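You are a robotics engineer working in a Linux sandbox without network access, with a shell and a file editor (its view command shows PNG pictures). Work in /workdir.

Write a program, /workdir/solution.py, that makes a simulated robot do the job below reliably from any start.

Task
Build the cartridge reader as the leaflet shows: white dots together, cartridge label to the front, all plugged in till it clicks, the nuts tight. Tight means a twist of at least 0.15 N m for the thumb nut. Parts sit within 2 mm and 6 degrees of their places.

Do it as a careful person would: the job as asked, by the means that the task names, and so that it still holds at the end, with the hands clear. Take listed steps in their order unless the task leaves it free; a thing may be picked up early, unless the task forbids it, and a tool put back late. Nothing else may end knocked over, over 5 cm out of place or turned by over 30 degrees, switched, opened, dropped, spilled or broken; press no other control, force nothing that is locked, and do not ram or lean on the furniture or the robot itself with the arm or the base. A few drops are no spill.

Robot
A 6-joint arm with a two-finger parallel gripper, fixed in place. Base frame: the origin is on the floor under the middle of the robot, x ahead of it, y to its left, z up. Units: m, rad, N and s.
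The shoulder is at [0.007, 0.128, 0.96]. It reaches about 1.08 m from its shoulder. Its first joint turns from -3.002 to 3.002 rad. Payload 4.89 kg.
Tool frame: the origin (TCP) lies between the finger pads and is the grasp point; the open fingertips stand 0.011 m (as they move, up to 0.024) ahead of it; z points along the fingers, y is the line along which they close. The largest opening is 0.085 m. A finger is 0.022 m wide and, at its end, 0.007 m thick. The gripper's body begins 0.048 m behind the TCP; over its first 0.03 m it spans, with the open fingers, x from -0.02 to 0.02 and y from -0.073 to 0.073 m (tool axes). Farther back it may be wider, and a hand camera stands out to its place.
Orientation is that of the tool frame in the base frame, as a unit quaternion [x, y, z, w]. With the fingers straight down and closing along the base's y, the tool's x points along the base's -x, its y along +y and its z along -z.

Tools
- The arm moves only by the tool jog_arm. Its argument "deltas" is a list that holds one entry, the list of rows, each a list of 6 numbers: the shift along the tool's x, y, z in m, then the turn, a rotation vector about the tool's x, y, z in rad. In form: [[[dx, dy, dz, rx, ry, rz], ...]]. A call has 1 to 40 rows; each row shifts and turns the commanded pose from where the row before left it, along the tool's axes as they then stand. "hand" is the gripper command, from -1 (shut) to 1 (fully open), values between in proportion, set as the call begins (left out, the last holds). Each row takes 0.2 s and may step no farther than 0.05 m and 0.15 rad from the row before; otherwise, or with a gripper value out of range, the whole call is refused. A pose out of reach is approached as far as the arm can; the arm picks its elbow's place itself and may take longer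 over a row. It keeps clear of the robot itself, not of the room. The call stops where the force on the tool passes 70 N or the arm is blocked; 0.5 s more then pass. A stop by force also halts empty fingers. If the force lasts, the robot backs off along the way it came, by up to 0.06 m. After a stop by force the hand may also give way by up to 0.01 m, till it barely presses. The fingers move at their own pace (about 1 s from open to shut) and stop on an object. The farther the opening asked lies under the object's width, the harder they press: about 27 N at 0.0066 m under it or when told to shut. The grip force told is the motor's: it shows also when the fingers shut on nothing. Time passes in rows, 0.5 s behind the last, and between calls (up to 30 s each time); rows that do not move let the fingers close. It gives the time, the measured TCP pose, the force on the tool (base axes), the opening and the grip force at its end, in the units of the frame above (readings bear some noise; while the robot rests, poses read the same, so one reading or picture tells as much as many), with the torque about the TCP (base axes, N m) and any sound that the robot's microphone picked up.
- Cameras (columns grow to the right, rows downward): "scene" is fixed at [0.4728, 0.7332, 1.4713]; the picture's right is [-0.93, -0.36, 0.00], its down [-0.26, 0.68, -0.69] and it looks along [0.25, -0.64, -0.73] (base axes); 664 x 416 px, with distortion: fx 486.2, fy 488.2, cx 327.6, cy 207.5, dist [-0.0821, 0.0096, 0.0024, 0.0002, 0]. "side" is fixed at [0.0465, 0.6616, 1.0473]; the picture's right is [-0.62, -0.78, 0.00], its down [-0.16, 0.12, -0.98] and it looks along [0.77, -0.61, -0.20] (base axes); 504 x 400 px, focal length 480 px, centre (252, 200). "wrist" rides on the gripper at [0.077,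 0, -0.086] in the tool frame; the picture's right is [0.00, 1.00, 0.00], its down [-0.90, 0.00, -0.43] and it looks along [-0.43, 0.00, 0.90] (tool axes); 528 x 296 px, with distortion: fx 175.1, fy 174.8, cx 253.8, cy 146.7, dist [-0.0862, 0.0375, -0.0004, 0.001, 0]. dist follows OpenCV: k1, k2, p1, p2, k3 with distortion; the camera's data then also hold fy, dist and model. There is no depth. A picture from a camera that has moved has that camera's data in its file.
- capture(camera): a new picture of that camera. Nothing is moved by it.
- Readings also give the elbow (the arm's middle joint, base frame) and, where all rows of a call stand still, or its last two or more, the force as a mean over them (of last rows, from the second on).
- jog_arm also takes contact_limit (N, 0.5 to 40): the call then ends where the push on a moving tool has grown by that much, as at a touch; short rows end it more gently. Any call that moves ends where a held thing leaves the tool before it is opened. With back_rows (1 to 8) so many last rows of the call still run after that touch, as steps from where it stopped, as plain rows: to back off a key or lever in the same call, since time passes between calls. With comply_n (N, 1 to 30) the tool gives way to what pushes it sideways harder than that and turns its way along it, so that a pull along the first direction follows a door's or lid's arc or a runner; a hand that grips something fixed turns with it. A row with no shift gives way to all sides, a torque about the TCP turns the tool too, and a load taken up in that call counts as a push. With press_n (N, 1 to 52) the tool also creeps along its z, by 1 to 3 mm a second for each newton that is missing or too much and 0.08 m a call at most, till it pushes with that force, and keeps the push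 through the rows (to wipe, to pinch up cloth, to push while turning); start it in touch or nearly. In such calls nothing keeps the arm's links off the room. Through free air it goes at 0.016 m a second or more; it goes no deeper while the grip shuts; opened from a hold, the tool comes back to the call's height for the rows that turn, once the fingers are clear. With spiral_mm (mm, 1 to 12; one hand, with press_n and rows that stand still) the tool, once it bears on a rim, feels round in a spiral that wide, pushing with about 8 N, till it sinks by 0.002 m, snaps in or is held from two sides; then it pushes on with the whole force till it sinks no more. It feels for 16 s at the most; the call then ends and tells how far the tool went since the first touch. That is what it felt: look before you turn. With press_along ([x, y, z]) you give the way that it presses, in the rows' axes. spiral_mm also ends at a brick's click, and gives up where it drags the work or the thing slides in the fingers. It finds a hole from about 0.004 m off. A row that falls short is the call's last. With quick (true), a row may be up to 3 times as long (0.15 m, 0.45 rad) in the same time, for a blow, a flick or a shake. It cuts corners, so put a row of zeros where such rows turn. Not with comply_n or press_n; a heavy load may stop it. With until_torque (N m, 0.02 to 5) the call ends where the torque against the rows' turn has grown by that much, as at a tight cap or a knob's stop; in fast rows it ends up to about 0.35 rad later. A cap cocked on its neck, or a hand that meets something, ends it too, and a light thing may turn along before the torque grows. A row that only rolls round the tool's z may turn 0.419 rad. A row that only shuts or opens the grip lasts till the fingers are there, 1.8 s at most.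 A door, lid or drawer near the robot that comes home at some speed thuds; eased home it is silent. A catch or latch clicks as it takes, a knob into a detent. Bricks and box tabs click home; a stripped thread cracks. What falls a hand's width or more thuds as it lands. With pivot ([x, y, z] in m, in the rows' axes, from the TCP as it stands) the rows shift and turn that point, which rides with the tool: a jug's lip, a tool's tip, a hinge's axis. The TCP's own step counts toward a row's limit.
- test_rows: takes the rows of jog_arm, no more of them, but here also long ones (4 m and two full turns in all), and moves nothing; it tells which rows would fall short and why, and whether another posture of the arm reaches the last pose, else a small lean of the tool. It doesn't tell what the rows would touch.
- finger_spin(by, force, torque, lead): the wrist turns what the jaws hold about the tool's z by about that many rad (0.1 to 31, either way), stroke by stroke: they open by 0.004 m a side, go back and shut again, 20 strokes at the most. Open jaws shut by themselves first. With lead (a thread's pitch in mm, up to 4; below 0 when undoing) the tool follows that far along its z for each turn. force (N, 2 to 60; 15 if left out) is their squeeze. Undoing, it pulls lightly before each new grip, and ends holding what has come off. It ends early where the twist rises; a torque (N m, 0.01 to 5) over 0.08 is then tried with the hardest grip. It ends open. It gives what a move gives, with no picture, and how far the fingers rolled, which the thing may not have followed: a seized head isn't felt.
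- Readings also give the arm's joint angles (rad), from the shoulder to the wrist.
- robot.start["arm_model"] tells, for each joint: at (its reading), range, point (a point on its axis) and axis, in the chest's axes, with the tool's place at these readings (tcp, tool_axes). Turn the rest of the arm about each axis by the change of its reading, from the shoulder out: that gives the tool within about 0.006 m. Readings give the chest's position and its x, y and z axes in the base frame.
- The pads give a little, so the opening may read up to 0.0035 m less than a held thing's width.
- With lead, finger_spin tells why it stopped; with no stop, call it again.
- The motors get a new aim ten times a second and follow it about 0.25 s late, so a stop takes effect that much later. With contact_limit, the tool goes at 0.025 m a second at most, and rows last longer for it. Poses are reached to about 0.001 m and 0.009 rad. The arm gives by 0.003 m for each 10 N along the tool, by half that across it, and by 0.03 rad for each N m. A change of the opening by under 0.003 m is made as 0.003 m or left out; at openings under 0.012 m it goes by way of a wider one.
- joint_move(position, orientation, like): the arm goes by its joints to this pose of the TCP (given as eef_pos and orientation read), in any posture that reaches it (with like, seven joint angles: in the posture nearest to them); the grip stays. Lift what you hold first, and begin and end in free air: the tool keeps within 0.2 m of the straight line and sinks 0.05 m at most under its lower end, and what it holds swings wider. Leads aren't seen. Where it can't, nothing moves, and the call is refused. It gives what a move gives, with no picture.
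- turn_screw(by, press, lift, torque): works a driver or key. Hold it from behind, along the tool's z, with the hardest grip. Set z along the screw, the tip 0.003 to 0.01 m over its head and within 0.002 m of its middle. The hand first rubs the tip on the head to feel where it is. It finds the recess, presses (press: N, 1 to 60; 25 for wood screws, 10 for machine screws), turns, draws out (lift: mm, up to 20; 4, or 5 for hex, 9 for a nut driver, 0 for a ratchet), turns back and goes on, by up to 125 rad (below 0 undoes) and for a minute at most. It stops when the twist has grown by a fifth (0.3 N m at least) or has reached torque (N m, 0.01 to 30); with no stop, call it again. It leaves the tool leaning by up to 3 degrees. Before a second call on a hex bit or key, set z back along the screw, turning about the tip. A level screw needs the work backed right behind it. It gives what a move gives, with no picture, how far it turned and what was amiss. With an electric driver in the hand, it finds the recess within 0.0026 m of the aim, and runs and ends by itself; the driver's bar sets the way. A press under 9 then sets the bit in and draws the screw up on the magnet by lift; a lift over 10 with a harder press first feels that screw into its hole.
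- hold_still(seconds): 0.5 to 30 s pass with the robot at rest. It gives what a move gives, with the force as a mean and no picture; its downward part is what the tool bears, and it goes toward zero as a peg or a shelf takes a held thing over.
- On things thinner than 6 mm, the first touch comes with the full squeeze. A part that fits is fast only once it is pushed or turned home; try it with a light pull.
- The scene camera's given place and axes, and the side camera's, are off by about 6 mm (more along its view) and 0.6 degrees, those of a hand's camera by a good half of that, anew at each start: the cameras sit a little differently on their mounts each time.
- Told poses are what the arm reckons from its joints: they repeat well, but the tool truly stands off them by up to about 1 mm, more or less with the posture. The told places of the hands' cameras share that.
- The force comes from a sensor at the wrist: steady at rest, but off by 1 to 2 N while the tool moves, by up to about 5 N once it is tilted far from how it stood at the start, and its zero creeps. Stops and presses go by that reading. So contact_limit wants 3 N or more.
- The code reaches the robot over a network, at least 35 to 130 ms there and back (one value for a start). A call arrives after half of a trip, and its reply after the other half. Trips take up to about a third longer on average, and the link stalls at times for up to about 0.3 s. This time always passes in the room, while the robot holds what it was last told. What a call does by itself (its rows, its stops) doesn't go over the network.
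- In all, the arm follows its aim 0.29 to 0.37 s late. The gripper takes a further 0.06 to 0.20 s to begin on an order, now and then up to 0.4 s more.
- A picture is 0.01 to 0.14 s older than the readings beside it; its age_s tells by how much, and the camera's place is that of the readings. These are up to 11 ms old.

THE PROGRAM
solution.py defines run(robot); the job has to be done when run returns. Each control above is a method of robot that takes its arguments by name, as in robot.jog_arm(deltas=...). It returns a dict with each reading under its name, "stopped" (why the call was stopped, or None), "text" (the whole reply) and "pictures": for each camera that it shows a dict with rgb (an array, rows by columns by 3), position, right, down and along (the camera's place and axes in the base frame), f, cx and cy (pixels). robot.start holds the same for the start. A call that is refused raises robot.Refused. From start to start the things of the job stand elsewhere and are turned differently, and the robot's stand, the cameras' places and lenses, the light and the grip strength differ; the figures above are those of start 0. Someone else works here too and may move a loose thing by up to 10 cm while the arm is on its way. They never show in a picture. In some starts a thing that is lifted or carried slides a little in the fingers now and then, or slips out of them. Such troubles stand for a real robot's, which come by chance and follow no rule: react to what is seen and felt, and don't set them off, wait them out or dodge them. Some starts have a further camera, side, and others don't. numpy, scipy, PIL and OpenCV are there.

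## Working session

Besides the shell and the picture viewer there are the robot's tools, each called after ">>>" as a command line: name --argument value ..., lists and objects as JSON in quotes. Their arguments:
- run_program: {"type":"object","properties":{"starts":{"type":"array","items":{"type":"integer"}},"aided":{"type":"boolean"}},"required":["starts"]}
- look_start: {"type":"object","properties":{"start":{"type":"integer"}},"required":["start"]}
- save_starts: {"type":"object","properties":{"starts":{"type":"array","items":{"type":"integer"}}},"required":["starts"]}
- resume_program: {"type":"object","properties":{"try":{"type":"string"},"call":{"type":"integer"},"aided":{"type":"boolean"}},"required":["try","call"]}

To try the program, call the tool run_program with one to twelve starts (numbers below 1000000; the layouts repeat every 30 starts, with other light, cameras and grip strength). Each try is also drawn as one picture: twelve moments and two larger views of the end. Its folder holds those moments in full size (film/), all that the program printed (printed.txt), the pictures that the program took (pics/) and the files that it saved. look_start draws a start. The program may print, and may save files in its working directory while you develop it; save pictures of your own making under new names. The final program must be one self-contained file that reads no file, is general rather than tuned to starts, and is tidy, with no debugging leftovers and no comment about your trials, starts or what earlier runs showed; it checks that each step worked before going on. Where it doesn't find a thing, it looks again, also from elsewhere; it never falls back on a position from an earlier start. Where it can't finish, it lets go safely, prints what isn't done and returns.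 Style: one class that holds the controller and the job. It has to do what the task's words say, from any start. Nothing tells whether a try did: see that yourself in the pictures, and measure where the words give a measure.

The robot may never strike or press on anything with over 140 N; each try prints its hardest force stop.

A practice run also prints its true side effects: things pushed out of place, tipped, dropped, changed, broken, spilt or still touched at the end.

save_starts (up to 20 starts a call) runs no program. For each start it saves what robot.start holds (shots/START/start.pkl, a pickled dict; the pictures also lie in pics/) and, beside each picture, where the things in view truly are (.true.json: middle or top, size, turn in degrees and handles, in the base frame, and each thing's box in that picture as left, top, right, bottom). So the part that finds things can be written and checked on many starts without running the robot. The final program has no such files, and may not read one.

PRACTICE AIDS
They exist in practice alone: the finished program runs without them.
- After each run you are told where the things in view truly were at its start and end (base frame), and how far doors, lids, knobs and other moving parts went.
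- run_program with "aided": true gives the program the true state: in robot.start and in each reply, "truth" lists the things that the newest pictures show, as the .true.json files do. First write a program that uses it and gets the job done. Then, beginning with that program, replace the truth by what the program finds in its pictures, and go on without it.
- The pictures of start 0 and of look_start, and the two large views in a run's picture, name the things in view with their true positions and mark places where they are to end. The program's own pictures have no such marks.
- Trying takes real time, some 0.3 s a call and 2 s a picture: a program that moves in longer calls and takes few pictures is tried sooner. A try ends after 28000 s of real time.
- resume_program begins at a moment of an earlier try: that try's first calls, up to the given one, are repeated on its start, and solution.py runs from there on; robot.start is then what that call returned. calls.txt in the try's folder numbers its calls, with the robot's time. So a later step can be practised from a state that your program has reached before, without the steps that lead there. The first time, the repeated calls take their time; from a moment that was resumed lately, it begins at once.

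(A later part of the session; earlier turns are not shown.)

```bash
cd /workdir && cat head.py
```

```text
from collections import namedtuple
from contextlib import suppress
from itertools import product
from types import SimpleNamespace

import cv2
import numpy as np
from scipy.optimize import least_squares, linprog
from scipy.spatial.transform import Rotation, Slerp

cv2.setNumThreads(1)
UP = np.array([0., 0., 1.])
STUDS = np.array([[52., 75, 0], [-52, 75, 0], [52, -75, 0], [-52, -75, 0]])
RINGS = STUDS + UP * 8.6
DOTS = np.array([[8., 66, 8.6], [-28, 66, 8.6], [8, 16, 8.6], [-30, 11, 8.6]])


def frame(place=(0, 0, 0), yaw=0., pitch=0., roll=0.):
    """A 4 x 4 pose from a place (mm) and three angles (degrees)."""
    pose = np.eye(4)
    pose[:3, :3] = Rotation.from_euler('ZYX', [yaw, pitch, roll], degrees=True).as_matrix()
    pose[:3, 3] = place
    return pose


def nudged(pose, step):
    """The pose shifted by step[:3] (mm) and turned by step[3:6] (degrees), along its own axes."""
    change = np.eye(4)
    change[:3, :3] = cv2.Rodrigues(np.radians(step[3:6]))[0]
    change[:3, 3] = step[:3]
    return pose @ change


def step_between(a, b):
    change = np.linalg.inv(a) @ b
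    return np.r_[change[:3, 3], Rotation.from_matrix(change[:3, :3]).as_rotvec(degrees=True)]


def carry(pose, points):
    return np.asarray(points, float) @ pose[:3, :3].T + pose[:3, 3]


def yaw_of(pose):
    return np.degrees(np.arctan2(-pose[0, 1], pose[1, 1]))


def tilt_of(pose):
    return np.degrees(np.arccos(np.clip(pose[2, 2], -1, 1)))


def wrap(angle):
    return (angle + 180) % 360 - 180


def tip_ahead(opening):
    """How far the fingertips stand ahead of the TCP."""
    return np.interp(opening, [15, 25, 35, 45, 60, 85], [24, 23.5, 22.7, 21.4, 18.4, 11.5])


def project(view, points, eye=None):
    """Pixels of points in the base frame; eye corrects the told camera."""
    eye = view.eye if eye is None else eye
    camera = nudged(view.told, eye)
    local = (np.asarray(points, float) - camera[:3, 3]) @ camera[:3, :3]
    x, y = np.moveaxis(np.clip(local[..., :2] / np.maximum(local[..., 2:], 1), -2, 2), -1, 0)
    k1, k2, p1, p2, k3 = view.dist
    r2 = x * x + y * y
    radial = 1 + r2 * (k1 + r2 * (k2 + r2 * k3))
    bent = np.stack([x * radial + 2 * p1 * x * y + p2 * (r2 + 2 * x * x),
                     y * radial + 2 * p2 * x * y + p1 * (r2 + 2 * y * y)], -1)
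    return bent * view.focal * (1 + eye[8] / 100) + view.centre + eye[6:8]


def make_view(picture, gap, opening, eye, gains):
    """A picture of the hand camera, whose told place lies by gap off the arm's readings."""
    told = frame(np.array(picture['position']) * 1000 - gap)
    u, _, vt = np.linalg.svd(np.array([picture['right'], picture['down'], picture['along']]).T)
    told[:3, :3] = u @ vt
    view = SimpleNamespace(
        rgb=np.asarray(picture['rgb'], np.float32) * gains, told=told, tool=told @ np.linalg.inv(MOUNT), eye=eye,
        opening=opening, focal=np.array([picture['f'], picture.get('fy', picture['f'])]),
        centre=np.array([picture['cx'], picture['cy']]), dist=picture.get('dist', np.zeros(5)))
    view.free, view.shades = unhidden(view), shades(view.rgb)
    return view


def unhidden(view):
    """The mask of the pixels that the gripper doesn't cover."""
    half, tip = view.opening / 2, tip_ahead(view.opening)
    pad = [(x, half + y, tip - z) for x in (-11, 11) for y, z in ((0, 0), (8, 0), (0, 38), (14, 38))]
    link = [(x, y, z) for x in (-18, 18) for y, z in ((half, tip - 38), (half + 28, tip - 40), (80, -55), (80, -70), (8, -55))]
    body = [(x, y, z) for x, z in ((20, -46), (-20, -46), (40, -70)) for y in (-75, 75)]
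    free = np.ones(view.rgb.shape[:2], np.uint8)
    for solid in (pad, link, body):
        for side in (1, -1):
            pixels = project(view, carry(view.tool, np.array(solid) * [1, side, 1]))
            cv2.fillConvexPoly(free, cv2.convexHull(pixels.round().astype(np.int32)), 0)
    return cv2.erode(free, np.ones((5, 5), np.uint8), borderValue=0)


def sample(view, image, points, blend=cv2.INTER_LINEAR):
    """The values of an image of the view at a table of points."""
    return cv2.remap(image, project(view, points).astype(np.float32), None, blend)


def plan(view, pose, half, step):
    """The view laid onto the xy plane of pose, and where that is seen; rows go with x, columns with y."""
    n = np.round(np.broadcast_to(half, 2) / step).astype(int)
    x, y = np.mgrid[-n[0]:n[0] + 1, -n[1]:n[1] + 1] * step
    pixels = project(view, carry(pose, np.stack([x, y, 0 * x], -1))).astype(np.float32)
    return (cv2.remap(view.rgb, pixels, None, cv2.INTER_CUBIC),
            cv2.remap(view.free, pixels, None, cv2.INTER_NEAREST) > 0)


def spot_mark(view, pose, point, outer, inner, reach):
    """The pixel of a bright ring or dot that lies within reach of a point of the board, or None."""
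    step, margin = .4, outer + 2
    around = pose @ frame(point)
    image, seen = plan(view, around, margin + reach, step)
    n = round(margin / step)
    radius = np.hypot(*np.mgrid[-n:n + 1, -n:n + 1]) * step
    shape = cv2.GaussianBlur(((radius < outer) & (radius >= inner)).astype(np.float32), (0, 0), 1.8)
    match = cv2.matchTemplate(image @ np.float32([1, 1, -.5]), shape, cv2.TM_CCOEFF_NORMED)
    i, j = np.unravel_index(match.argmax(), match.shape)
    if match[i, j] < .75 or not 0 < min(i, j) <= max(i, j) < len(match) - 1:
        return None
    if seen[i:i + 2 * n, j:j + 2 * n].mean() < .95:
        return None
    peak = [k + (a - c) / (a + c - 2 * b) / 2 - len(match) // 2
            for k, (a, b, c) in ((i, match[i - 1:i + 2, j]), (j, match[i, j - 1:j + 2]))]
    return project(view, carry(around, [peak[0] * step, peak[1] * step, 0]))


def board_marks(view, pose, reach):
    marks = [(point, spot_mark(view, pose, point, 6.6, 2.5, reach)) for point in RINGS]
    if reach <= 3:
        marks += [(point, spot_mark(view, pose, point, 2.2, 0, reach)) for point in DOTS]
    return [(view, point, pixel) for point, pixel in marks if pixel is not None]


def box(x, y, at=(0, 0), corner=0):
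    """The outline of a rectangle, x by y, with rounded corners if asked."""
    angles = np.radians([[a + b for b in ((0, 45, 90) if corner else (45,))] for a in (0, 90, 180, 270)])
    signs = np.array([[1, 1], [-1, 1], [-1, -1], [1, -1]])[:, None]
    arcs = corner * np.stack([np.cos(angles), np.sin(angles)], -1)
    return (signs * [x / 2 - corner, y / 2 - corner] + arcs).reshape(-1, 2) + at


def disc(diameter, at=(0, 0)):
    angles = np.linspace(0, 2 * np.pi, 16 if diameter > 6 else 10, endpoint=False)
    return np.c_[np.cos(angles), np.sin(angles)] * diameter / 2 * (1 + 3.3 / len(angles) ** 2) + at


def corners(solid):
    outline, low, high = solid[:3]
    return np.r_[np.c_[outline, np.full(len(outline), low)], np.c_[outline, np.full(len(outline), high)]]


def coverage(grid, polygons):
    """How much of each pixel lies inside all of the convex polygons."""
    lines = []
    for polygon in polygons:
        hull = cv2.convexHull(polygon.astype(np.float32))[:, 0]
        edge = np.roll(hull, -1, 0) - hull
        normal = edge[:, ::-1] * np.float32([-1, 1]) / (np.hypot(*edge.T)[:, None] + 1e-9)
        lines.append(np.c_[normal, -(normal * hull).sum(1)])
    return np.clip((np.concatenate(lines) @ grid).min(0) + .5, 0, 1)


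def faces(grid, solids, to_pixels, height):
    """Each pixel's share of the background and of each solid's side and end, seen from that height."""
    shares = np.zeros((1 + 2 * len(solids), grid.shape[1]), np.float32)
    shares[0] = 1
    for k, solid in enumerate(solids):
        low, high = solid[1:3]
        bottom, top = np.split(to_pixels(corners(solid)), 2)
        if high > low:
            layers = [[np.r_[bottom, top]], [top] if height > high else [bottom] if height < low else []]
        elif height < low:
            layers = []
        else:
            layers = [[bottom], [bottom, top]] if high < low else [[], [top]]
        for index, polygons in enumerate(layers, 1 + 2 * k):
            if polygons:
                cover = coverage(grid, polygons)
                shares[:index] *= 1 - cover
                shares[index] = cover
    return shares


def smooth(images, sigma):
    return np.array([cv2.GaussianBlur(image, (0, 0), sigma) for image in images])


def patches_of(views, solids, pose):
    """The parts of the views around a model, with each pixel's place in an ideal camera."""
    points = carry(pose, np.concatenate([corners(solid) for solid in solids]))
    patches = []
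    for view in views:
        pixels = project(view, points)
        left, top = np.maximum(pixels.min(0) - 8, 0).astype(int)
        right, bottom = np.minimum(pixels.max(0) + 9, view.free.shape[::-1]).astype(int)
        if min(right - left, bottom - top) < 12:
            continue
        focal, centre = view.focal * (1 + view.eye[8] / 100), view.centre + view.eye[6:8]
        lens = np.array([[focal[0], 0, centre[0]], [0, focal[1], centre[1]], [0, 0, 1]])
        raw = np.mgrid[top:bottom, left:right][::-1].reshape(2, -1).T.astype(np.float32)
        ideal = cv2.undistortPoints(raw[:, None], lens, view.dist)[:, 0] * focal[0]
        patches.append(SimpleNamespace(
            rgb=view.rgb[top:bottom, left:right].transpose(2, 0, 1).copy(), free=view.free[top:bottom, left:right],
            grid=np.float32([*ideal.T, np.ones(len(ideal))]), focal=focal[0], camera=nudged(view.told, view.eye)))
    return patches


def render(patch, solids, pose):
    local = np.linalg.inv(patch.camera) @ pose

    def to_pixels(points):
        points = carry(local, points)
        return points[:, :2] / points[:, 2:] * patch.focal

    height = np.linalg.inv(local)[2, 3]
    return faces(patch.grid, solids, to_pixels, height).reshape(-1, *patch.free.shape)


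def paint(patch, image, shares):
    """The colours, slowly varying over each face, that explain the image best."""
    flat, free = shares.reshape(len(shares), -1), patch.free.ravel()
    pixels = image.reshape(3, -1).T
    colours = np.linalg.solve((flat * free) @ flat.T + .1 * np.eye(len(flat)),
                              (flat * free) @ pixels + .1 * pixels.mean(0)).astype(np.float32)
    rest = image - (colours.T @ flat).reshape(image.shape)
    fields = np.broadcast_to(colours[:, :, None, None], (len(flat), *image.shape)).copy()
    for field, share in zip(fields, shares):
        pure = np.float32(share > .93) * patch.free
        if pure.sum() > 30:
            local = smooth([*(rest * pure), pure], 2.5)
            field += local[:3] / (local[3] + .01)
    return fields


def fit(patches, solids, start, slack, blurs=(1.5, 1.5, 1, 1, .5, .5, 0, 0, 0, 0)):
    """The pose near start in which the model explains the patches best, and the misfit that is left.

    slack tells how far each of the pose's six figures is expected to be off.
    """
    slack = np.array(slack, float)
    size = max(np.abs(solid[0]).max() for solid in solids)
    probes = np.diag([.2] * 3 + [10 / size] * 3)[slack > 0]
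    pose, misfit = start, 0
    for blur in blurs:
        sigma = np.hypot(.7, blur)
        stiffness = np.diag(slack[slack > 0] ** -2.)
        pull = -stiffness @ step_between(start, pose)[slack > 0]
        misfit = 0
        for patch in patches:
            image = smooth(patch.rgb, blur) if blur else patch.rgb
            sharp = render(patch, solids, pose)
            shares = smooth(sharp, sigma)
            fields = paint(patch, image, shares)
            rest = image - np.einsum('kij,kcij->cij', shares, fields)
            changes = [render(patch, solids, nudged(pose, probe)) - sharp for probe in probes]
            slopes = np.array([smooth(np.einsum('kij,kcij->cij', change, fields), sigma).ravel() / probe.sum()
                               for change, probe in zip(changes, probes)])
            squares = (rest ** 2).sum(0)
            weights = np.tile((patch.free / (squares + 30 ** 2)).ravel(), 3) / sigma ** 2
            stiffness += (slopes * weights) @ slopes.T
            pull += (slopes * weights) @ rest.ravel()
            misfit += (patch.free * np.log1p(squares / 30 ** 2)).sum()
        step = np.zeros(6)
        step[slack > 0] = 1.4 * np.linalg.solve(stiffness, pull)
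        pose = nudged(pose, step)
    return SimpleNamespace(pose=pose, misfit=misfit)


def shades(rgb):
    """Masks of the colours that tell the things apart."""
    hue, strength, value = cv2.split(cv2.cvtColor(cv2.GaussianBlur(rgb, (0, 0), .6), cv2.COLOR_RGB2HSV))

    def tint(low, high, least):
        return ((hue - low) % 360 < high - low) & (strength > least) & (value > 60)

    mat, table = tint(190, 214.5, .5), tint(125, 190, .17)
    grey = (strength * value < 55) & ~table
    dark, white, brass = grey & (value < 125), (strength < .33) & (value > 140) & ~table, tint(30, 90, .12)
    return dict(
        mat=mat, table=table, ground=mat | table, grey=grey, dark=dark, dim=value < 145,
        black=dark & (strength * value < 25),
        white=white, brass=brass | grey & (value > 215), shiny=brass | white,
        clear=tint(125, 220, .1) & (value > 90) & ~dark, slate=tint(200, 235, .15) & ~mat, navy=tint(214.5, 245, .2),
        purple=tint(240, 300, .2), red=tint(-22, 12, .25), orange=tint(13, 33, .45))


def shade_plans(views, names, pose, half, step):
    """Top views of some colours' masks on the xy plane of pose, each place taken from the nearest views."""
    n = np.round(np.broadcast_to(half, 2) / step).astype(int)
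    x, y = np.mgrid[-n[0]:n[0] + 1, -n[1]:n[1] + 1] * step
    points = carry(pose, np.stack([x, y, 0 * x], -1))
    sums, total = np.zeros((len(names), *x.shape)), 1e-40
    for view in views:
        pixels = project(view, points).astype(np.float32)
        weight = cv2.remap(view.free, pixels, None, cv2.INTER_NEAREST) * ((points - view.told[:3, 3]) ** 2).sum(-1) ** -4.
        sums += [cv2.remap(np.float32(view.shades[name]), pixels, None, cv2.INTER_LINEAR) * weight for name in names]
        total += weight
    return np.float32(sums / total)


def search(views, kind, middle, half, on_ground=True):
    """Places around middle that look like that kind of thing: (score, pose), best first."""
    solids = MODELS[kind]
    first = next(solid for solid in solids if solid[3])
    size = np.hypot(*first[0].T).max() + 7
    step = 1.25 if size < 50 else 2.5
    around = first[3] if not on_ground else 'clear' if kind == 'cartridge' else 'ground'
    names = [*sorted({solid[3] for solid in solids if solid[3]}), around]
    n = round(size / step)
    plans = shade_plans(views, names, frame([*middle[:2], middle[2] + first[2]]), np.add(half, n * step), step)
    if not on_ground:
        plans[-1] = 1 - plans[-1]
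    yaws = [0] if kind in ROUND else np.arange(0, 360, 10 if size < 50 else 5)
    scores = []
    for yaw in yaws:
        labels = np.zeros((2 * n + 1, 2 * n + 1), np.uint8)
        for outline, _, _, name in solids:
            pixels = outline @ frame(yaw=yaw)[1::-1, :2].T / step + n
            cv2.fillConvexPoly(labels, (pixels * 16).round().astype(np.int32), names.index(name) + 1 if name else 99, shift=4)
        away = cv2.distanceTransform(np.uint8(labels == 0), cv2.DIST_L2, 3) * step
        labels[(away > 2.5) & (away < 6.5)] = len(names)
        masks = [np.float32(labels == k + 1) for k in range(len(names))]
        scores.append(np.prod([
            (cv2.matchTemplate(plan, mask / mask.sum(), cv2.TM_CCORR) + .02) ** min(1, mask.sum() * step ** 2 / 70)
            for plan, mask in zip(plans, masks)], 0))
    best = np.max(scores, 0)
    peaks = []
    while len(peaks) < 8 and best.max() > .15:
        i, j = np.unravel_index(best.argmax(), best.shape)
        place = middle + np.r_[(np.array([i, j]) - np.array(best.shape) // 2) * step, 0]
        peaks.append((float(best[i, j]), frame(place, yaws[np.argmax([score[i, j] for score in scores])])))
        cv2.circle(best, (int(j), int(i)), round(size / step * .7), 0, -1)
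    return peaks


def colour_balance(view):
    """The gains that give the mat and the table their usual colours."""
    return np.float32([150, 275, 318]) / sum(np.median(view.rgb[view.shades[name] & (view.free > 0)], 0) for name in ('mat', 'table'))


def adjust(marks, pose, slack, eye_slack=None):
    """The board's pose that fits its marks, the camera's corrections if they may vary too, and the miss in pixels."""
    eye = marks[0][0].eye

    def corrections(x):
        return eye if eye_slack is None else x[6:] * eye_slack

    def misses(x):
        board = nudged(pose, x[:6] * slack)
        return np.concatenate([project(view, carry(board, point), corrections(x)) - pixel
                               for view, point, pixel in marks] + [.15 * x])

    start = np.zeros(6) if eye_slack is None else np.r_[np.zeros(6), eye / eye_slack]
    best = least_squares(misses, start, loss='soft_l1', f_scale=.3)
    return nudged(pose, best.x[:6] * slack), corrections(best.x), np.sqrt(np.mean(best.fun[:2 * len(marks)] ** 2))


def read_dot(views, kind, pose, slack):
    """The exact pose of a chip or module by its white dot, or None where that doesn't show."""
    point = next(np.r_[outline.mean(0), high] for outline, _, high, name in MODELS[kind] if name == 'white')
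    marks = [(view, point, spot_mark(view, pose, point, 2.2, 0, 3.4)) for view in views]
    marks = [mark for mark in marks if mark[2] is not None]
    if len(marks) < .7 * len(views):
        return None
    pose, _, miss = adjust(marks, pose, np.array(slack))
    return pose if miss < .6 else None


def read_rim(views, kind, start, slack, widest=14):
    """The exact pose of a plate by its rim, a bright line on the cover and an edge of colour on the board, or None."""
    outward = np.repeat([[1., 0, 0], [-1, 0, 0], [0, 1, 0], [0, -1, 0]], 12, 0)
    along = outward[:, [1, 0, 2]] * np.tile(np.linspace(-.8, .8, 12), 4)[:, None]
    half, middle = RIMS[kind]
    rim = (outward + along) * half + middle
    pose, change = start, np.zeros(6)
    for reach in np.geomspace(widest, 2, 4):
        across = carry(pose, rim[:, None] + outward[:, None] * np.arange(-reach - 2, reach + 2.1, .25)[:, None])
        hits = []
        for view in views:
            pixels = project(view, across).astype(np.float32)
            red, green, _ = cv2.split(cv2.remap(view.rgb, pixels, None, cv2.INTER_CUBIC))
            if kind == 'cover':
                ridge = red[:, 8:-8] - np.maximum(red[:, :-16], red[:, 16:])
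            else:
                purple = np.cumsum(np.clip(red - green, -70, 15), 1)
                ridge = (2 * purple[:, 8:-8] - purple[:, :-16] - purple[:, 16:]) / 8
            free = cv2.remap(view.free, pixels, None, cv2.INTER_NEAREST)
            ridge = ridge * free[:, :-16] * free[:, 16:]
            seen = free[:, len(free.T) // 2] & (ridge.max(1) > 15)
            hits += [(nudged(view.told, view.eye)[:3, 3], across[k, 8 + ridge[k].argmax()], rim[k], outward[k])
                     for k in np.flatnonzero(seen)]
        if len(hits) < 6 * len(views):
            return None
        cameras, points, rims, normals = np.swapaxes(hits, 0, 1)

        def misses(x):
            near, far = carry(np.linalg.inv(nudged(start, x * slack)), [cameras, points])
            met = near + (far - near) * ((rims - near) / (far - near))[:, 2:]
            return np.r_[((met - rims) * normals).sum(1), .3 * x]

        best = least_squares(misses, change, loss='cauchy', f_scale=reach / 7)
        pose, change = nudged(start, best.x * slack), best.x
    agreeing = np.abs(normals[np.abs(best.fun[:-6]) < .6, :2]).sum(0)
    return pose if agreeing.min() >= 6 * len(views) else None


def came_along(before, after, pose):
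    """Whether the plate in that pose has moved with the hand from one view to the next, rather than stayed."""
    first, seen = plan(before, pose, (55, 80), 1.)
    stayed, moved = (plan(after, where, (55, 80), 1.) for where in (pose, after.tool @ np.linalg.inv(before.tool) @ pose))
    seen &= stayed[1]
    return np.abs(moved[0] - first)[seen].sum() < np.abs(stayed[0] - first)[seen].sum()


def outline_map(view, kind):
    """Where the view shows the outline of a flat part; a line that stands alone counts most."""
    if kind == 'cover':
        marks = np.clip((cv2.morphologyEx(view.rgb[..., 0], cv2.MORPH_TOPHAT, np.ones((4, 4))) - 8) / 14, 0, 1)
    else:
        solid = cv2.morphologyEx(np.float32(view.shades[MODELS[kind][0][3]]), cv2.MORPH_CLOSE, np.ones((9, 9)))
        marks = cv2.morphologyEx(solid, cv2.MORPH_GRADIENT, np.ones((2, 2)))
    return marks * view.free / (cv2.GaussianBlur(marks, (0, 0), 4) + .1)


def search_outline(views, kind, middle, half):
    """The score and pose of a plate or a fallen cartridge around middle. In four close views it may lean, too."""
    slant, counted = (35, 4) if len(views) == 4 else (3, 2)
    size, centre = RIMS[kind]
    outlines = [outline_map(view, kind) for view in views]
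    square = np.array([(*point, 0) for s in np.linspace(-.85, .85, 5) for point in ((1, s), (-1, s), (s, 1), (s, -1))])
    chance = np.random.default_rng(0)
    guesses = chance.uniform(-1, 1, (30000, 6)) * [*half, slant, 90, slant, slant] + [*middle + UP * max(slant, centre[2]), 0, 0, 0]
    spread = np.repeat([.75, 46 / size[0]], 3) * np.where([1, 1, 0, 1, 0, 0], 1, slant / 35)
    for blur in np.geomspace(7, 1.2, 16):
        rims = guesses[:, None, :3] + square * size @ Rotation.from_euler('ZYX', guesses[:, 3:], degrees=True).inv().as_matrix()
        scores = np.sort([sample(view, cv2.GaussianBlur(outline, (0, 0), blur) ** .5, rims).mean(1)
                          for view, outline in zip(views, outlines)], 0)[-counted:].mean(0)
        best = guesses[np.argsort(-scores)[:400]]
        guesses = np.r_[best, best.repeat(20, 0) + chance.normal(0, blur * spread, (8000, 6))]
    # The outline is the same both ways round: a plate's dark slot or the cartridge's white label tells which.
    if kind in PLATES:
        marks, images = square * [7.5, 29, 0] + [40, 0, 10], [np.float32(view.shades['black']) for view in views]
    else:
        marks = np.r_[square * [9, 15, 0] + [14, 0, 4], square[:, ::-1] * [0, 6, 3] + [29, 0, 0]]
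        images = [view.rgb.min(2) for view in views]
    pose = max((frame(best[0, :3], *best[0, 3:]) @ frame(yaw=turn) for turn in (0, 180)),
               key=lambda pose: sum(sample(view, image, carry(pose, [marks])).sum() for view, image in zip(views, images)))
    return scores.max() * (tilt_of(pose) < 50), pose @ (frame(np.negative(centre)) if kind in PLATES else frame((-29, 0, 0), 0, 90))


def room_map(views, pose, half, name, step=2.):
    """Top view of where any of the views shows bare ground of that name."""
    n = round(half / step)
    x, y = np.mgrid[-n:n + 1, -n:n + 1] * step
    points = carry(pose, np.stack([x, y, 0 * x], -1))
    return points, np.max([sample(view, view.shades[name] * view.free, points, cv2.INTER_NEAREST) for view in views], 0)


MODELS = dict(
    base=[(box(126, 172, corner=6), 0, 10, 'slate'), (box(6.4, 70.4, (-59, 0)), 10, 10, None)],
    spacer=[(disc(13.2), 0, 9.8, 'white'), (disc(5.4), 9.8, 0, None)],
    board=[(box(124, 170), 7, 8.6, 'purple'), (box(17, 62, (40, 0)), 8.6, 20.6, 'dark')],
    chip=[(box(16, 35), 0, 5.3, None), (box(13.4, 36.2), 4.8, 8.2, 'dark'),
          (box(4.7, 21, (0, -3.2)), 8.2, 8.2, None), (disc(4.4, (0, 14.3)), 8.2, 8.2, 'white')],
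    display=[(box(25.6, 32.3), 4.5, 8.2, None), (box(27.3, 42), 8.2, 9.6, 'red'),
             (disc(4.3, (0, 17.4)), 9.6, 9.6, 'white'), (box(19.4, 32.7, (0, -2.8)), 9.6, 12.3, 'grey')],
    controller=[(box(18, 41), 1, 8.2, None), (box(18, 44.5), 8.2, 9.8, 'navy'),
                (disc(4.4, (0, 17.9)), 9.8, 9.8, 'white'), (box(8.2, 8.2, (0, .9)), 9.8, 10.3, 'dim'),
                (box(7, 8.6, (0, -18.5)), 9.8, 12.4, 'grey')],
    cover=[(box(18.6, 61.4), 25, 33.6, 'dark')],
    nut=[(disc(21.3), 3.8, 11.8, 'shiny'), (disc(5.5), 11.8, 2, 'dim')],
    cartridge=[(box(8.7, 51.5), 5.5, 58, 'orange'), (box(2.8, 14.2, (-2.3, 0)), 58, 58, 'white')],
    knob=[(disc(19.7), 0, 14.5, 'red')])
# The parts that may fall on their heads, as they look then.
HEADS = dict(nut=[(disc(21.3), 0, 8), (disc(11), 8, 11.8), (disc(5.5), 11.8, 2)], knob=[(disc(19.7), 0, 14.5), (disc(6), 14.5, 4)])
# What else stands in the fingers' way: the mat with its pegs and ribs, studs, sockets, the shaft, the clear plate.
BULK = dict(
    mat=[(box(300, 640, (-10, 0)), -4, 0)] + [(box(3, 3, (-110, y)), 0, 5) for y in (-66, -22, 22, 66)]
    + [(box(90, 3, (65, y)), 0, 7) for y in (155, 275)],
    base=[(box(4, 4, stud[:2]), 10, 56) for stud in STUDS],
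    board=[(box(17, 37, (x, 42)), 8.6, 12.6) for x in (8, -28)]
    + [(box(18, 42, (8, -10)), 8.6, 17), (box(26, 33, (-30, -10)), 8.6, 17), (box(6, 6, (-12, -50)), 8.6, 47)],
    cover=[(box(126, 172, (-40, 0)), 0, 24)])
ROUND = ('spacer', 'nut', 'knob')
PLATES = ('board', 'cover')
RIMS = dict(board=((62, 85, 0), (0, 0, 8.6)), cover=((62.75, 85.75, 0), (-40, 0, 24.1)),
            cartridge=((29.5, 26.2, 0), (0, 0, 4.4)))
# The parts that stand on two rows of pins: half the distance between the rows, and half their length.
PINS = dict(chip=(7.6, 17), display=(11.4, 15), controller=(7.6, 19))
MOUNT = frame((76.8, 0, -86), 90, 0, -25.49)
```

```bash
cd /workdir && sed -n 1,420p job.py
```

```text
# Each kind is gripped across its x, with the fingertips at tips. It shows with at least that score, may slide in the
# fingers by play and goes that deep into its seat. A plug has bitten once so little is left, and takes that push.
Kind = namedtuple('Kind', 'tips width score play depth bite push', defaults=(0, 0))
KINDS = dict(
    spacer=Kind((0, 0, 1.5), 12.5, .55, 1.5, 46), board=Kind((40, 0, 10.5), 16.5, .5, 0, 36),
    chip=Kind((0, 0, 4.5), 16, .45, .6, 4, 2.2, 24), display=Kind((0, 0, 6), 26.8, .2, .6, 7, 4.2, 26),
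    controller=Kind((0, 0, 5.5), 18.4, .18, .6, 7, 4.2, 26), cover=Kind((0, 0, 26), 18.7, .88, 0, 35),
    nut=Kind((0, 0, 3), 20, .42, 1, 10), knob=Kind((0, 0, 5), 19.5, .5, 1, 12, 3, 20),
    cartridge=Kind((0, 0, 42), 9, .25, .8, 32, 7, 25))
# The leaflet's steps: each part's place in the frame of the base, whose x points to the back.
STEPS = [*(('spacer', (x, y, 10)) for x, y, _ in STUDS), ('board', (0, 0, 12.9)), ('chip', (8, 42, 22)),
         ('chip', (-28, 42, 22)), ('display', (-30, -10, 23.5)), ('controller', (8, -10, 23.5)), ('cover', (40, 0, 21.2)),
         *(('nut', (x, y, 46)) for x, y, _ in STUDS), ('knob', (-12, -50, 48.5)), ('cartridge', (40, 0, 24.5))]
# Where a plug is tried, across and along its seat.
PROBES = [(0, 0), (.9, 0), (-.9, 0), (0, 1.3), (0, -1.3), (.9, 1.3), (-.9, -1.3), (.9, -1.3), (-.9, 1.3)]
BULKY = (*PLATES, 'cartridge')
BENCH = 744
# How far the arm gives under a push from below, in mm for each newton.
GIVE = .48


class Unfinished(Exception):
    """The job can't go on."""


class Setback(Exception):
    """The part at hand has to be fetched anew."""


def hand_pose(place, heading, lean=0.):
    """The tool pointing down, turned to a heading and leant about its closing line."""
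    return frame(place, heading, 180 + lean)


def shifted(pose, shift):
    return frame(shift) @ pose


def swing(place):
    """The first joint's angle with the tool above a place."""
    x, y = place[0] - 60, place[1]
    return np.degrees(np.arctan2(y, x) - np.arcsin(133 / max(np.hypot(x, y), 200)))


def twist(pose):
    """The tool's heading away from the middle of the wrist's range."""
    return wrap(yaw_of(pose) - swing(pose[:3, 3]))


def overreach(pose):
    """By how much the arm would have to be longer for a pose."""
    x, y, z = carry(pose, [0, 0, -242]) - [60, 0, 960]
    return np.hypot(np.sqrt(max(x * x + y * y - 133 ** 2, 0)) - 100, z) - 803


def within_reach(pose, tip):
    """The tool's pose, leant outward about its fingertips where the arm wouldn't reach it from above."""
    tips = carry(pose, UP * tip)
    lean = nudged(frame(tips), np.r_[0, 0, 0, np.cross(tips, UP) / np.hypot(*tips[:2])]) @ frame(-tips)
    for _ in range(30):
        if max(overreach(pose), overreach(nudged(pose, [0, 0, -80, 0, 0, 0]))) > 0:
            pose = lean @ pose
    return pose


def apart(a, b):
    return np.hypot(*(a[:2, 3] - b[:2, 3]))


def grip_on(kind, side):
    """The tool's pose in the frame of a part that it grips."""
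    return hand_pose(KINDS[kind].tips + UP * tip_ahead(KINDS[kind].width), side)


def waist(kind):
    """The middle of a part's body, in its own frame."""
    return UP * np.mean(MODELS[kind][0][1:3])


def tipped(kind, middle, heading, tilt):
    """The pose of a part that is tipped toward the camera's side of a hand with that heading."""
    return frame(middle, heading, -tilt) @ frame(-waist(kind), -90 * (kind in ROUND))


def body(kind, pose):
    """The corners of a part in a pose, and its foot."""
    return carry(pose, np.concatenate([corners(solid) for solid in MODELS[kind] + BULK.get(kind, [])] + [np.zeros((1, 3))]))


def width_of(kind, part):
    """How far apart the fingers hold a part; a cartridge that lies is taken by its edges."""
    return 51.5 if kind == 'cartridge' and tilt_of(part) > 45 else KINDS[kind].width


def grips(kind, part, yaw):
    """The ways to grip a part: its pose, turned from yaw in steps if it is round, and the tool's."""
    tilt, turns = tilt_of(part), yaw + np.arange(0, 360, 15)
    if kind not in ROUND and (kind in PLATES or tilt < 45):
        return [(part, part @ grip_on(kind, side)) for side in (90, -90)]
    if tilt < 1:
        options = [(frame(part[:3, 3], turn), frame(part[:3, 3], turn) @ grip_on(kind, 90)) for turn in turns]
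        return [option for option in options if abs(twist(option[1])) < 98]
    middle = carry(part, waist(kind))
    headings = turns if tilt > 179 else [np.degrees(np.arctan2(-part[1, 2], -part[0, 2]))]
    above = middle + UP * (tip_ahead(width_of(kind, part)) - 4)
    return [(tipped(kind, middle, heading, tilt), hand_pose(above, heading + turn)) for heading in headings for turn in (0, 180)]


def finger_sweep(tool, width, opening):
    """Points on the underside of the room that the fingers and their links take while they close to a width."""
    tips = [(x, y, 0) for x in np.linspace(-11, 11, 9) for y in np.linspace(width / 2 + 1, opening / 2 + 7.5, 6)]
    links = [(x, opening / 2 + y, -z) for x in np.linspace(-18, 18, 9)
             for y, z in ((11, 18), (14, 36), (19, 38), (24, 41), (28, 44), (32, 50), (33, 56))]
    side = np.array(tips + links) + UP * tip_ahead(width)
    return carry(tool, np.r_[side, side * [1, -1, 1]])


class Builder:
    """Moves the arm, finds the parts with the hand camera and builds the cartridge reader."""

    def __init__(self, robot):
        self.robot, self.reply = robot, robot.start
        self.aim, self.adrift, self.told = self.tool, True, ''
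        self.eye, self.gains, self.gaps = np.zeros(9), np.ones(3, np.float32), []
        self.base = self.mat = None
        self.overview, self.surveys, self.struck_off, self.standing = [], 0, [], {}
        self.views, self.held, self.home, self.lost = [], None, None, None
        self.bumps, self.slides, self.headroom = [], 0, 0
        self.done = []

    # The arm

    @property
    def tool(self):
        pose = frame(np.array(self.reply['eef_pos']) * 1000)
        pose[:3, :3] = Rotation.from_quat(self.reply['orientation']).as_matrix()
        return pose

    @property
    def opening(self):
        return self.reply['width'] * 1000

    def call(self, control, **arguments):
        self.reply = getattr(self.robot, control)(**arguments)
        self.told += self.reply['text']
        if self.reply['stopped'] or 'out of reach' in self.reply['text'] or {'press_n', 'lead'} & set(arguments):
            self.aim, self.adrift = self.tool, True
        if self.held and (self.opening < self.held.width - 5 or 'left the tool' in self.reply['text']):
            self.headroom = 80 * (self.held.kind in BULKY)
            self.aim, self.adrift, self.lost = self.tool, True, (self.tool @ self.held.pose)[:3, 3]
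            raise Setback('it slipped out of the fingers')
        return not self.reply['stopped']

    def move(self, goal, stride=45, opening=None, **options):
        """Goes straight to the goal, turning the wrist within its range. Tells whether it got there."""
        ends = np.array([self.aim, goal])
        headings = [swing(pose[:3, 3]) + twist(pose) for pose in ends]
        leans = Rotation.from_matrix([(pose @ hand_pose(0, heading).T)[:3, :3] for heading, pose in zip(headings, ends)])
        way, lean = np.linalg.norm(np.diff(ends[:, :3, 3], axis=0)), np.degrees((leans[0].inv() * leans[1]).magnitude())
        rolls_only = way + lean + 180 - tilt_of(goal) < 1e-4
        count = int(max(way / stride, (np.ptp(headings) + lean) / (23 if rolls_only else 8))) + 1
        poses = []
        for share in np.linspace(0, 1, count + 1):
            pose = frame([1 - share, share] @ ends[:, :3, 3])
            pose[:3, :3] = Slerp([0, 1], leans)(share).as_matrix()
            poses.append(pose @ hand_pose(0, np.interp(share, [0, 1], headings)))
        rows = [(step_between(a, b) * np.repeat([1e-3, np.pi / 180], 3)).round(7).tolist() for a, b in zip(poses, poses[1:])]
        rows.append([0.] * 6)
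        if opening is not None:
            options['hand'] = opening / 42.5 - 1
        self.aim = goal
        return all(self.call('jog_arm', deltas=[rows[k:k + 38]], **options) for k in range(0, len(rows), 38))

    def settle(self, goal):
        """Goes to a pose close by in free air, exactly, also where a touch has left the aim uncertain."""
        if np.abs(step_between(self.aim, goal)).max() > .01:
            self.move(goal)
        if self.adrift or np.abs(step_between(goal, self.tool)).max() > 1.2:
            self.adrift = False
            try:
                self.call('joint_move', position=(goal[:3, 3] / 1000).tolist(), like=self.reply['joint angles'],
                          orientation=Rotation.from_matrix(goal[:3, :3]).as_quat().tolist())
            except self.robot.Refused:
                self.adrift = True

    def travel(self, goal, opening=None):
        """Goes to a pose by a way on which the fingers and what they hold clear the studs."""
        hanging = 24 if self.opening < 80 or (opening or 85) < 80 else 12
        if self.held:
            hanging = max(hanging, *(pose[2, 3] - body(self.held.kind, pose @ self.held.pose)[:, 2].min() for pose in (self.aim, goal)))
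        level = (BENCH if self.base is None else self.base[2, 3]) + 70 + hanging + self.headroom
        if apart(self.aim, goal) > 3 or abs(wrap(yaw_of(goal) - yaw_of(self.aim))) > 5:
            if self.aim[2, 3] < level - .1:
                self.move(shifted(self.aim, UP * (level - self.aim[2, 3])), 30)
            self.move(shifted(goal, UP * max(level - goal[2, 3], 0)), opening=opening)
        elif opening is not None:
            self.move(goal, opening=opening)
        self.settle(goal)

    def feel(self, goal, limit=6):
        """Goes gently to the goal or to the first touch. Tells how far short it ends."""
        self.move(goal, 5, contact_limit=limit)
        self.adrift = True
        return np.linalg.norm(self.tool[:3, 3] - goal[:3, 3])

    def press(self, force, **options):
        """Pushes straight down."""
        self.call('jog_arm', deltas=[[[0.] * 6] * 8], press_n=force, press_along=(-self.aim[2, :3]).tolist(), **options)
        if not self.reply['stopped']:
            self.aim = shifted(self.aim, UP * -GIVE * self.reply['ft_force'][2])

    def set_opening(self, opening):
        self.call('jog_arm', deltas=[[[0.] * 6]], hand=min(opening, 85) / 42.5 - 1)

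    def let_go(self):
        """Eases off, opens a little and draws the fingers back along their length."""
        if self.held:
            held, self.held = self.held, None
            if self.aim[2, 3] < self.tool[2, 3] - 2:
                self.move(shifted(self.tool, -UP))
            self.set_opening(max(self.opening, held.width) + (14 if held.kind in PLATES else 7))
            self.move(nudged(self.aim, [0, 0, -35, 0, 0, 0]), 12)

    # Seeing

    def look(self):
        picture = self.robot.capture(camera='wrist')['pictures']['wrist']
        self.gaps.append(np.array(picture['position']) * 1000 - (self.tool @ MOUNT)[:3, 3])
        return make_view(picture, np.mean(self.gaps, 0), self.opening, self.eye, self.gains)

    def look_from(self, pose):
        while overreach(pose) > 0:
            pose = shifted(pose, -5 * pose[:3, 3] * [1, 1, 0] / np.hypot(*pose[:2, 3]))
        self.travel(pose, None if self.opening > 80 else 85)
        return self.look()

    def look_around(self, place, height=82):
        """Four views of a place, one from each side."""
        above = np.r_[place[:2], self.base[2, 3] + height + self.headroom]
        turns = [-135, -45, 45, 135][::-1 if twist(self.aim) > 0 else 1]
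        self.views = [self.look_from(hand_pose(above, swing(above) + turn)) for turn in turns]
        return self.views

    def has(self, kind):
        return any(name == kind for name, _ in self.done)

    def relief(self, points, least=0):
        """The height of the known things under points; only of those that are at least that wide."""
        things = [('mat', self.mat), ('base', self.base), *self.standing.items()]
        things += [(kind, self.base @ frame(place)) for kind, place in self.done]
        height = np.full(points.shape[:-1], self.mat[2, 3] - 4)
        for kind, pose in things:
            local = carry(np.linalg.inv(pose), points)[..., :2]
            for outline, low, high, *_ in MODELS.get(kind, []) + BULK.get(kind, []):
                under = ((local > outline.min(0) - 1.2) & (local < outline.max(0) + 1.2)).all(-1)
                if np.ptp(outline, axis=0).min() >= least:
                    height = np.where(under, np.maximum(height, pose[2, 3] + max(low, high)), height)
        return height

    def find_base(self):
        """Finds the base roughly, from high above the bench."""
        for x, y in ((600, 90), (500, -150), (500, 300), (700, -150), (700, 300)):
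            view = self.look_from(hand_pose([x, y, BENCH + 356], 0, -8))
            if min(view.shades['mat'].mean(), view.shades['table'].mean()) < .01:
                continue
            self.gains = self.gains * colour_balance(view)
            found = search([self.look()], 'base', np.array([x + 130., y, BENCH]), (280, 330))
            if found and found[0][0] > .65:
                self.base = frame(found[0][1][:3, 3], wrap(2 * yaw_of(found[0][1])) / 2)
                return
        raise Unfinished("the base wasn't found")

    def calibrate(self):
        """Works out how the hand camera truly sits, from views of the board's rings."""
        for _ in range(3):
            rough = self.locate('board')
            place, views = np.r_[rough[:2, 3], BENCH + 9], list(self.views)
            for turn, angle, lean, height in ((-60, 40, -30, 107), (0, 10, 0, 150), (60, 40, -30, 107), (90, 15, 0, 87)):
                pose = hand_pose(place + UP * height, swing(place) + turn, lean)
                camera = carry(pose, [77, 0, -86]) - place
                back = frame(yaw=yaw_of(pose))[:3, 0] * camera[2] * np.tan(np.radians(angle))
                views.append(self.look_from(shifted(pose, -back - camera * [1, 1, 0])))
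            if self.read_board(views, rough, np.array([5, 5, 5, .5, .5, .5, 1, 1, 1])) is not None:
                return
            self.eye[:] = 0
        raise Unfinished("the hand camera couldn't be checked against the board")

    def read_board(self, views, pose, eye_slack=None):
        """The board's exact pose by its rings and dots, or None where they don't agree."""
        for reach in (18, 8, 3, 2):
            marks = [mark for view in (views[:4] if reach > 8 else views) for mark in board_marks(view, pose, reach)]
            if len(marks) < 6:
                return None
            pose, self.eye[:], miss = adjust(marks, pose, np.full(6, 10), eye_slack)
        purple = shade_plans(views, ['purple'], pose @ frame(UP * 8.6), (55, 80), 4.).mean()
        return pose if miss < .5 and len(marks) >= 3 * len(views) and purple > .2 else None

    def measure_base(self):
        """Finds the bare base exactly, with its yellow strip at the front."""
        solids = MODELS['base']
        for _ in range(3):
            views = self.look_around(self.base[:3, 3], 112)
            starts = [frame(pose[:3, 3], yaw_of(pose) + turn) for turn in (0, 180)
                      for _, pose in search(views, 'base', self.base[:3, 3], (40, 40))[:1]]
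            strips = [shade_plans(views, ['brass'], pose @ frame((-59, 0, 10)), (8, 30), 1.).mean() for pose in starts]
            if max(strips, default=0) < .2:
                self.find_base()
                continue
            start = starts[np.argmax(strips)]
            self.base = fit(patches_of(views, solids, start), solids, start, (5, 5, 5, 0, 0, 3), (3, 2, 1, 1, .5, 0, 0)).pose
            if self.track_base([]):
                self.mat = self.base
                return
        raise Unfinished("the base's studs weren't found")

    def track_base(self, things):
        """Follows the base with these things on it: by the uppermost plate, else by its studs. Tells whether it could."""
        for kind, place in [thing for thing in things if thing[0] in PLATES][-1:]:
            pose = self.measure(kind, self.base @ frame(place))
            down = pose is not None and pose[2, 3] < self.base[2, 3] + place[2] + 22 and tilt_of(pose) < 6
            if down:
                base = frame([*carry(pose, np.negative(place))[:2], self.base[2, 3]], yaw_of(pose))
                self.note('track', 'base', kind, step_between(self.base, base)[[0, 1, 5]].round(2), round(pose[2, 3] - base[2, 3] - place[2], 1))
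                self.base = base
            return down
        base, found = self.base, []
        for _ in range(2):
            base = fit(patches_of(self.views, MODELS['base'], base), MODELS['base'], base, (5, 5, 0, 0, 0, 3), (3, 2, 1, .5)).pose
        for stud in STUDS:
            spaced = any(np.allclose(place[:2], stud[:2]) for _, place in things)
            solids = [(disc(13.2), 10, 19.8), (disc(4), 19.8, 55)] if spaced else [(disc(4), 10, 55)]
            found.append(fit(patches_of(self.views, solids, base @ frame(stud)), solids, base @ frame(stud), (2, 2, 0, 0, 0, 0)).pose[:3, 3])
        best = least_squares(lambda x: (carry(base @ frame((*x[:2], 0), x[2]), STUDS) - found).ravel(), np.zeros(3))
        agreed = np.abs(best.fun).max() < 1.2
        self.note('track', 'base', step_between(self.base, base @ frame((*best.x[:2], 0), best.x[2]))[[0, 1, 5]].round(2), np.abs(best.fun).max().round(2))
        if agreed:
            self.base = base @ frame((*best.x[:2], 0), best.x[2])
        return agreed

    def survey(self):
        """Takes pictures of the whole bench; each time from other places."""
        heading = (0, 25, -25)[self.surveys % 3]
        stations = [(x, y * side) for x, side in ((-160, 1), (-10, -1)) for y in (280, 0, -280)]
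        camera = hand_pose(UP * 156, heading) @ frame((-77, 0, 0))
        self.overview = [self.look_from(self.base @ frame((x + 20 * (self.surveys % 2), y, 0)) @ camera) for x, y in stations]
        self.surveys, self.struck_off = self.surveys + 1, []
        self.list_standing()

    def list_standing(self):
        """Notes the tall loose parts, which the fingers have to stay clear of."""
        self.standing = {kind: pose for kind in ('cover', 'cartridge') if not self.has(kind)
                         for pose in self.sightings(self.overview, kind, self.base[:3, 3], (220, 460))[:1]}

    def sightings(self, views, kind, middle, half, least=1.):
        """Where the views show loose parts of a kind, the likeliest first."""
        middle = np.r_[middle[:2], self.base[2, 3]]
        if kind in PLATES or kind == 'cartridge' and (self.headroom or least < 1):
            score, pose = search_outline(views, kind, middle, half)
            if score > (KINDS[kind].score if kind in PLATES else .8):
                return [pose]
        return [pose for score, pose in ([] if kind in PLATES else search(views, kind, middle, half))
                if score > KINDS[kind].score * least and (np.abs(step_between(self.base, pose)[:2]) > [63, 86]).any()]

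    def strays(self, kind):
        """Where the latest views show loose parts of a kind on top of the work."""
        top = self.relief(self.base[:3, 3], 100)
        return [pose for score, pose in search(self.views, kind, np.r_[self.base[:2, 3], top], (75, 95), False)
                if score > KINDS[kind].score and self.relief(pose[:3, 3], 100) == top
                and all(apart(pose, self.base @ frame(place)) > 9 for name, place in self.done if name == kind)]

    def locate(self, kind):
        """Hovers above a loose part of that kind, with four views of it at hand, and tells its rough pose."""
        strayed = self.lost is not None
        for surveys, least in enumerate((1, 1, .7, .5)):
            if surveys:
                self.survey()
            places = [pose[:3, 3] for pose in self.sightings(self.overview, kind, carry(self.base, [-10, 0, 0]), (220, 460), least)]
            places = [place for place in places if all(name != kind or apart(frame(place), other) > 8 for name, other in self.struck_off)]
            for place in [self.base[:3, 3] if surveys else self.lost] * strayed + places:
                self.lost = None
                self.struck_off += [(kind, frame(place))] * (kind not in PLATES)
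                for _ in range(3):
                    self.look_around(place)
                    found = self.sightings(self.views, kind, place, (120, 120), least)
                    found = found or (self.strays(kind) if strayed and kind not in BULKY else [])
                    if not found:
                        break
                    pose = min(found, key=lambda pose: apart(pose, frame(place)))
                    if apart(pose, frame(place)) < 20:
                        self.struck_off += [(kind, pose)] * (kind not in PLATES)
                        return pose
                    place = pose[:3, 3]
        raise Unfinished(f"the {kind} wasn't found")

    def rests(self, kind, pose):
        """The ways in which a part on pins may rest on the known things around a pose."""
        across, along = PINS[kind]
        feet = np.array([(x, y, 0 if abs(x) == across else 3.5)
                         for x in np.linspace(-across, across, 7) for y in np.linspace(-along, along, 21)])
        level, poses = frame(pose[:3, 3], yaw_of(pose)), []
        for shift in ((0, 0, 0), (3.5, 0, 0), (-3.5, 0, 0), (0, 3.5, 0), (0, -3.5, 0)):
            ground = self.relief(carry(level, feet + shift)) - feet[:, 2]
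            height, *slopes = linprog([1, 0, 0], -np.c_[np.ones(len(feet)), feet[:, :2]], -ground, bounds=(None, None)).x
            pitch, roll = np.degrees(np.arctan(slopes)) * [-1, 1]
            rest = frame([*pose[:2, 3], height], yaw_of(pose), pitch, roll)
            if all(np.abs(step_between(other, rest)).max() > 2 for other in poses):
                poses.append(rest)
        return poses

    def measure(self, kind, pose):
        """The exact pose of a part that the latest views show near a pose, or None."""
        if kind == 'board':
            return self.read_board(self.views, pose)
        if kind == 'cover':
            return read_rim(self.views, kind, pose, np.full(6, 5))
        if tilt_of(pose) > 45:
            return pose
        solids, turn = MODELS[kind], 0 if kind in ROUND else 6
        pose = frame([*pose[:2, 3], self.relief(pose[:3, 3], 100)], yaw_of(pose))
```

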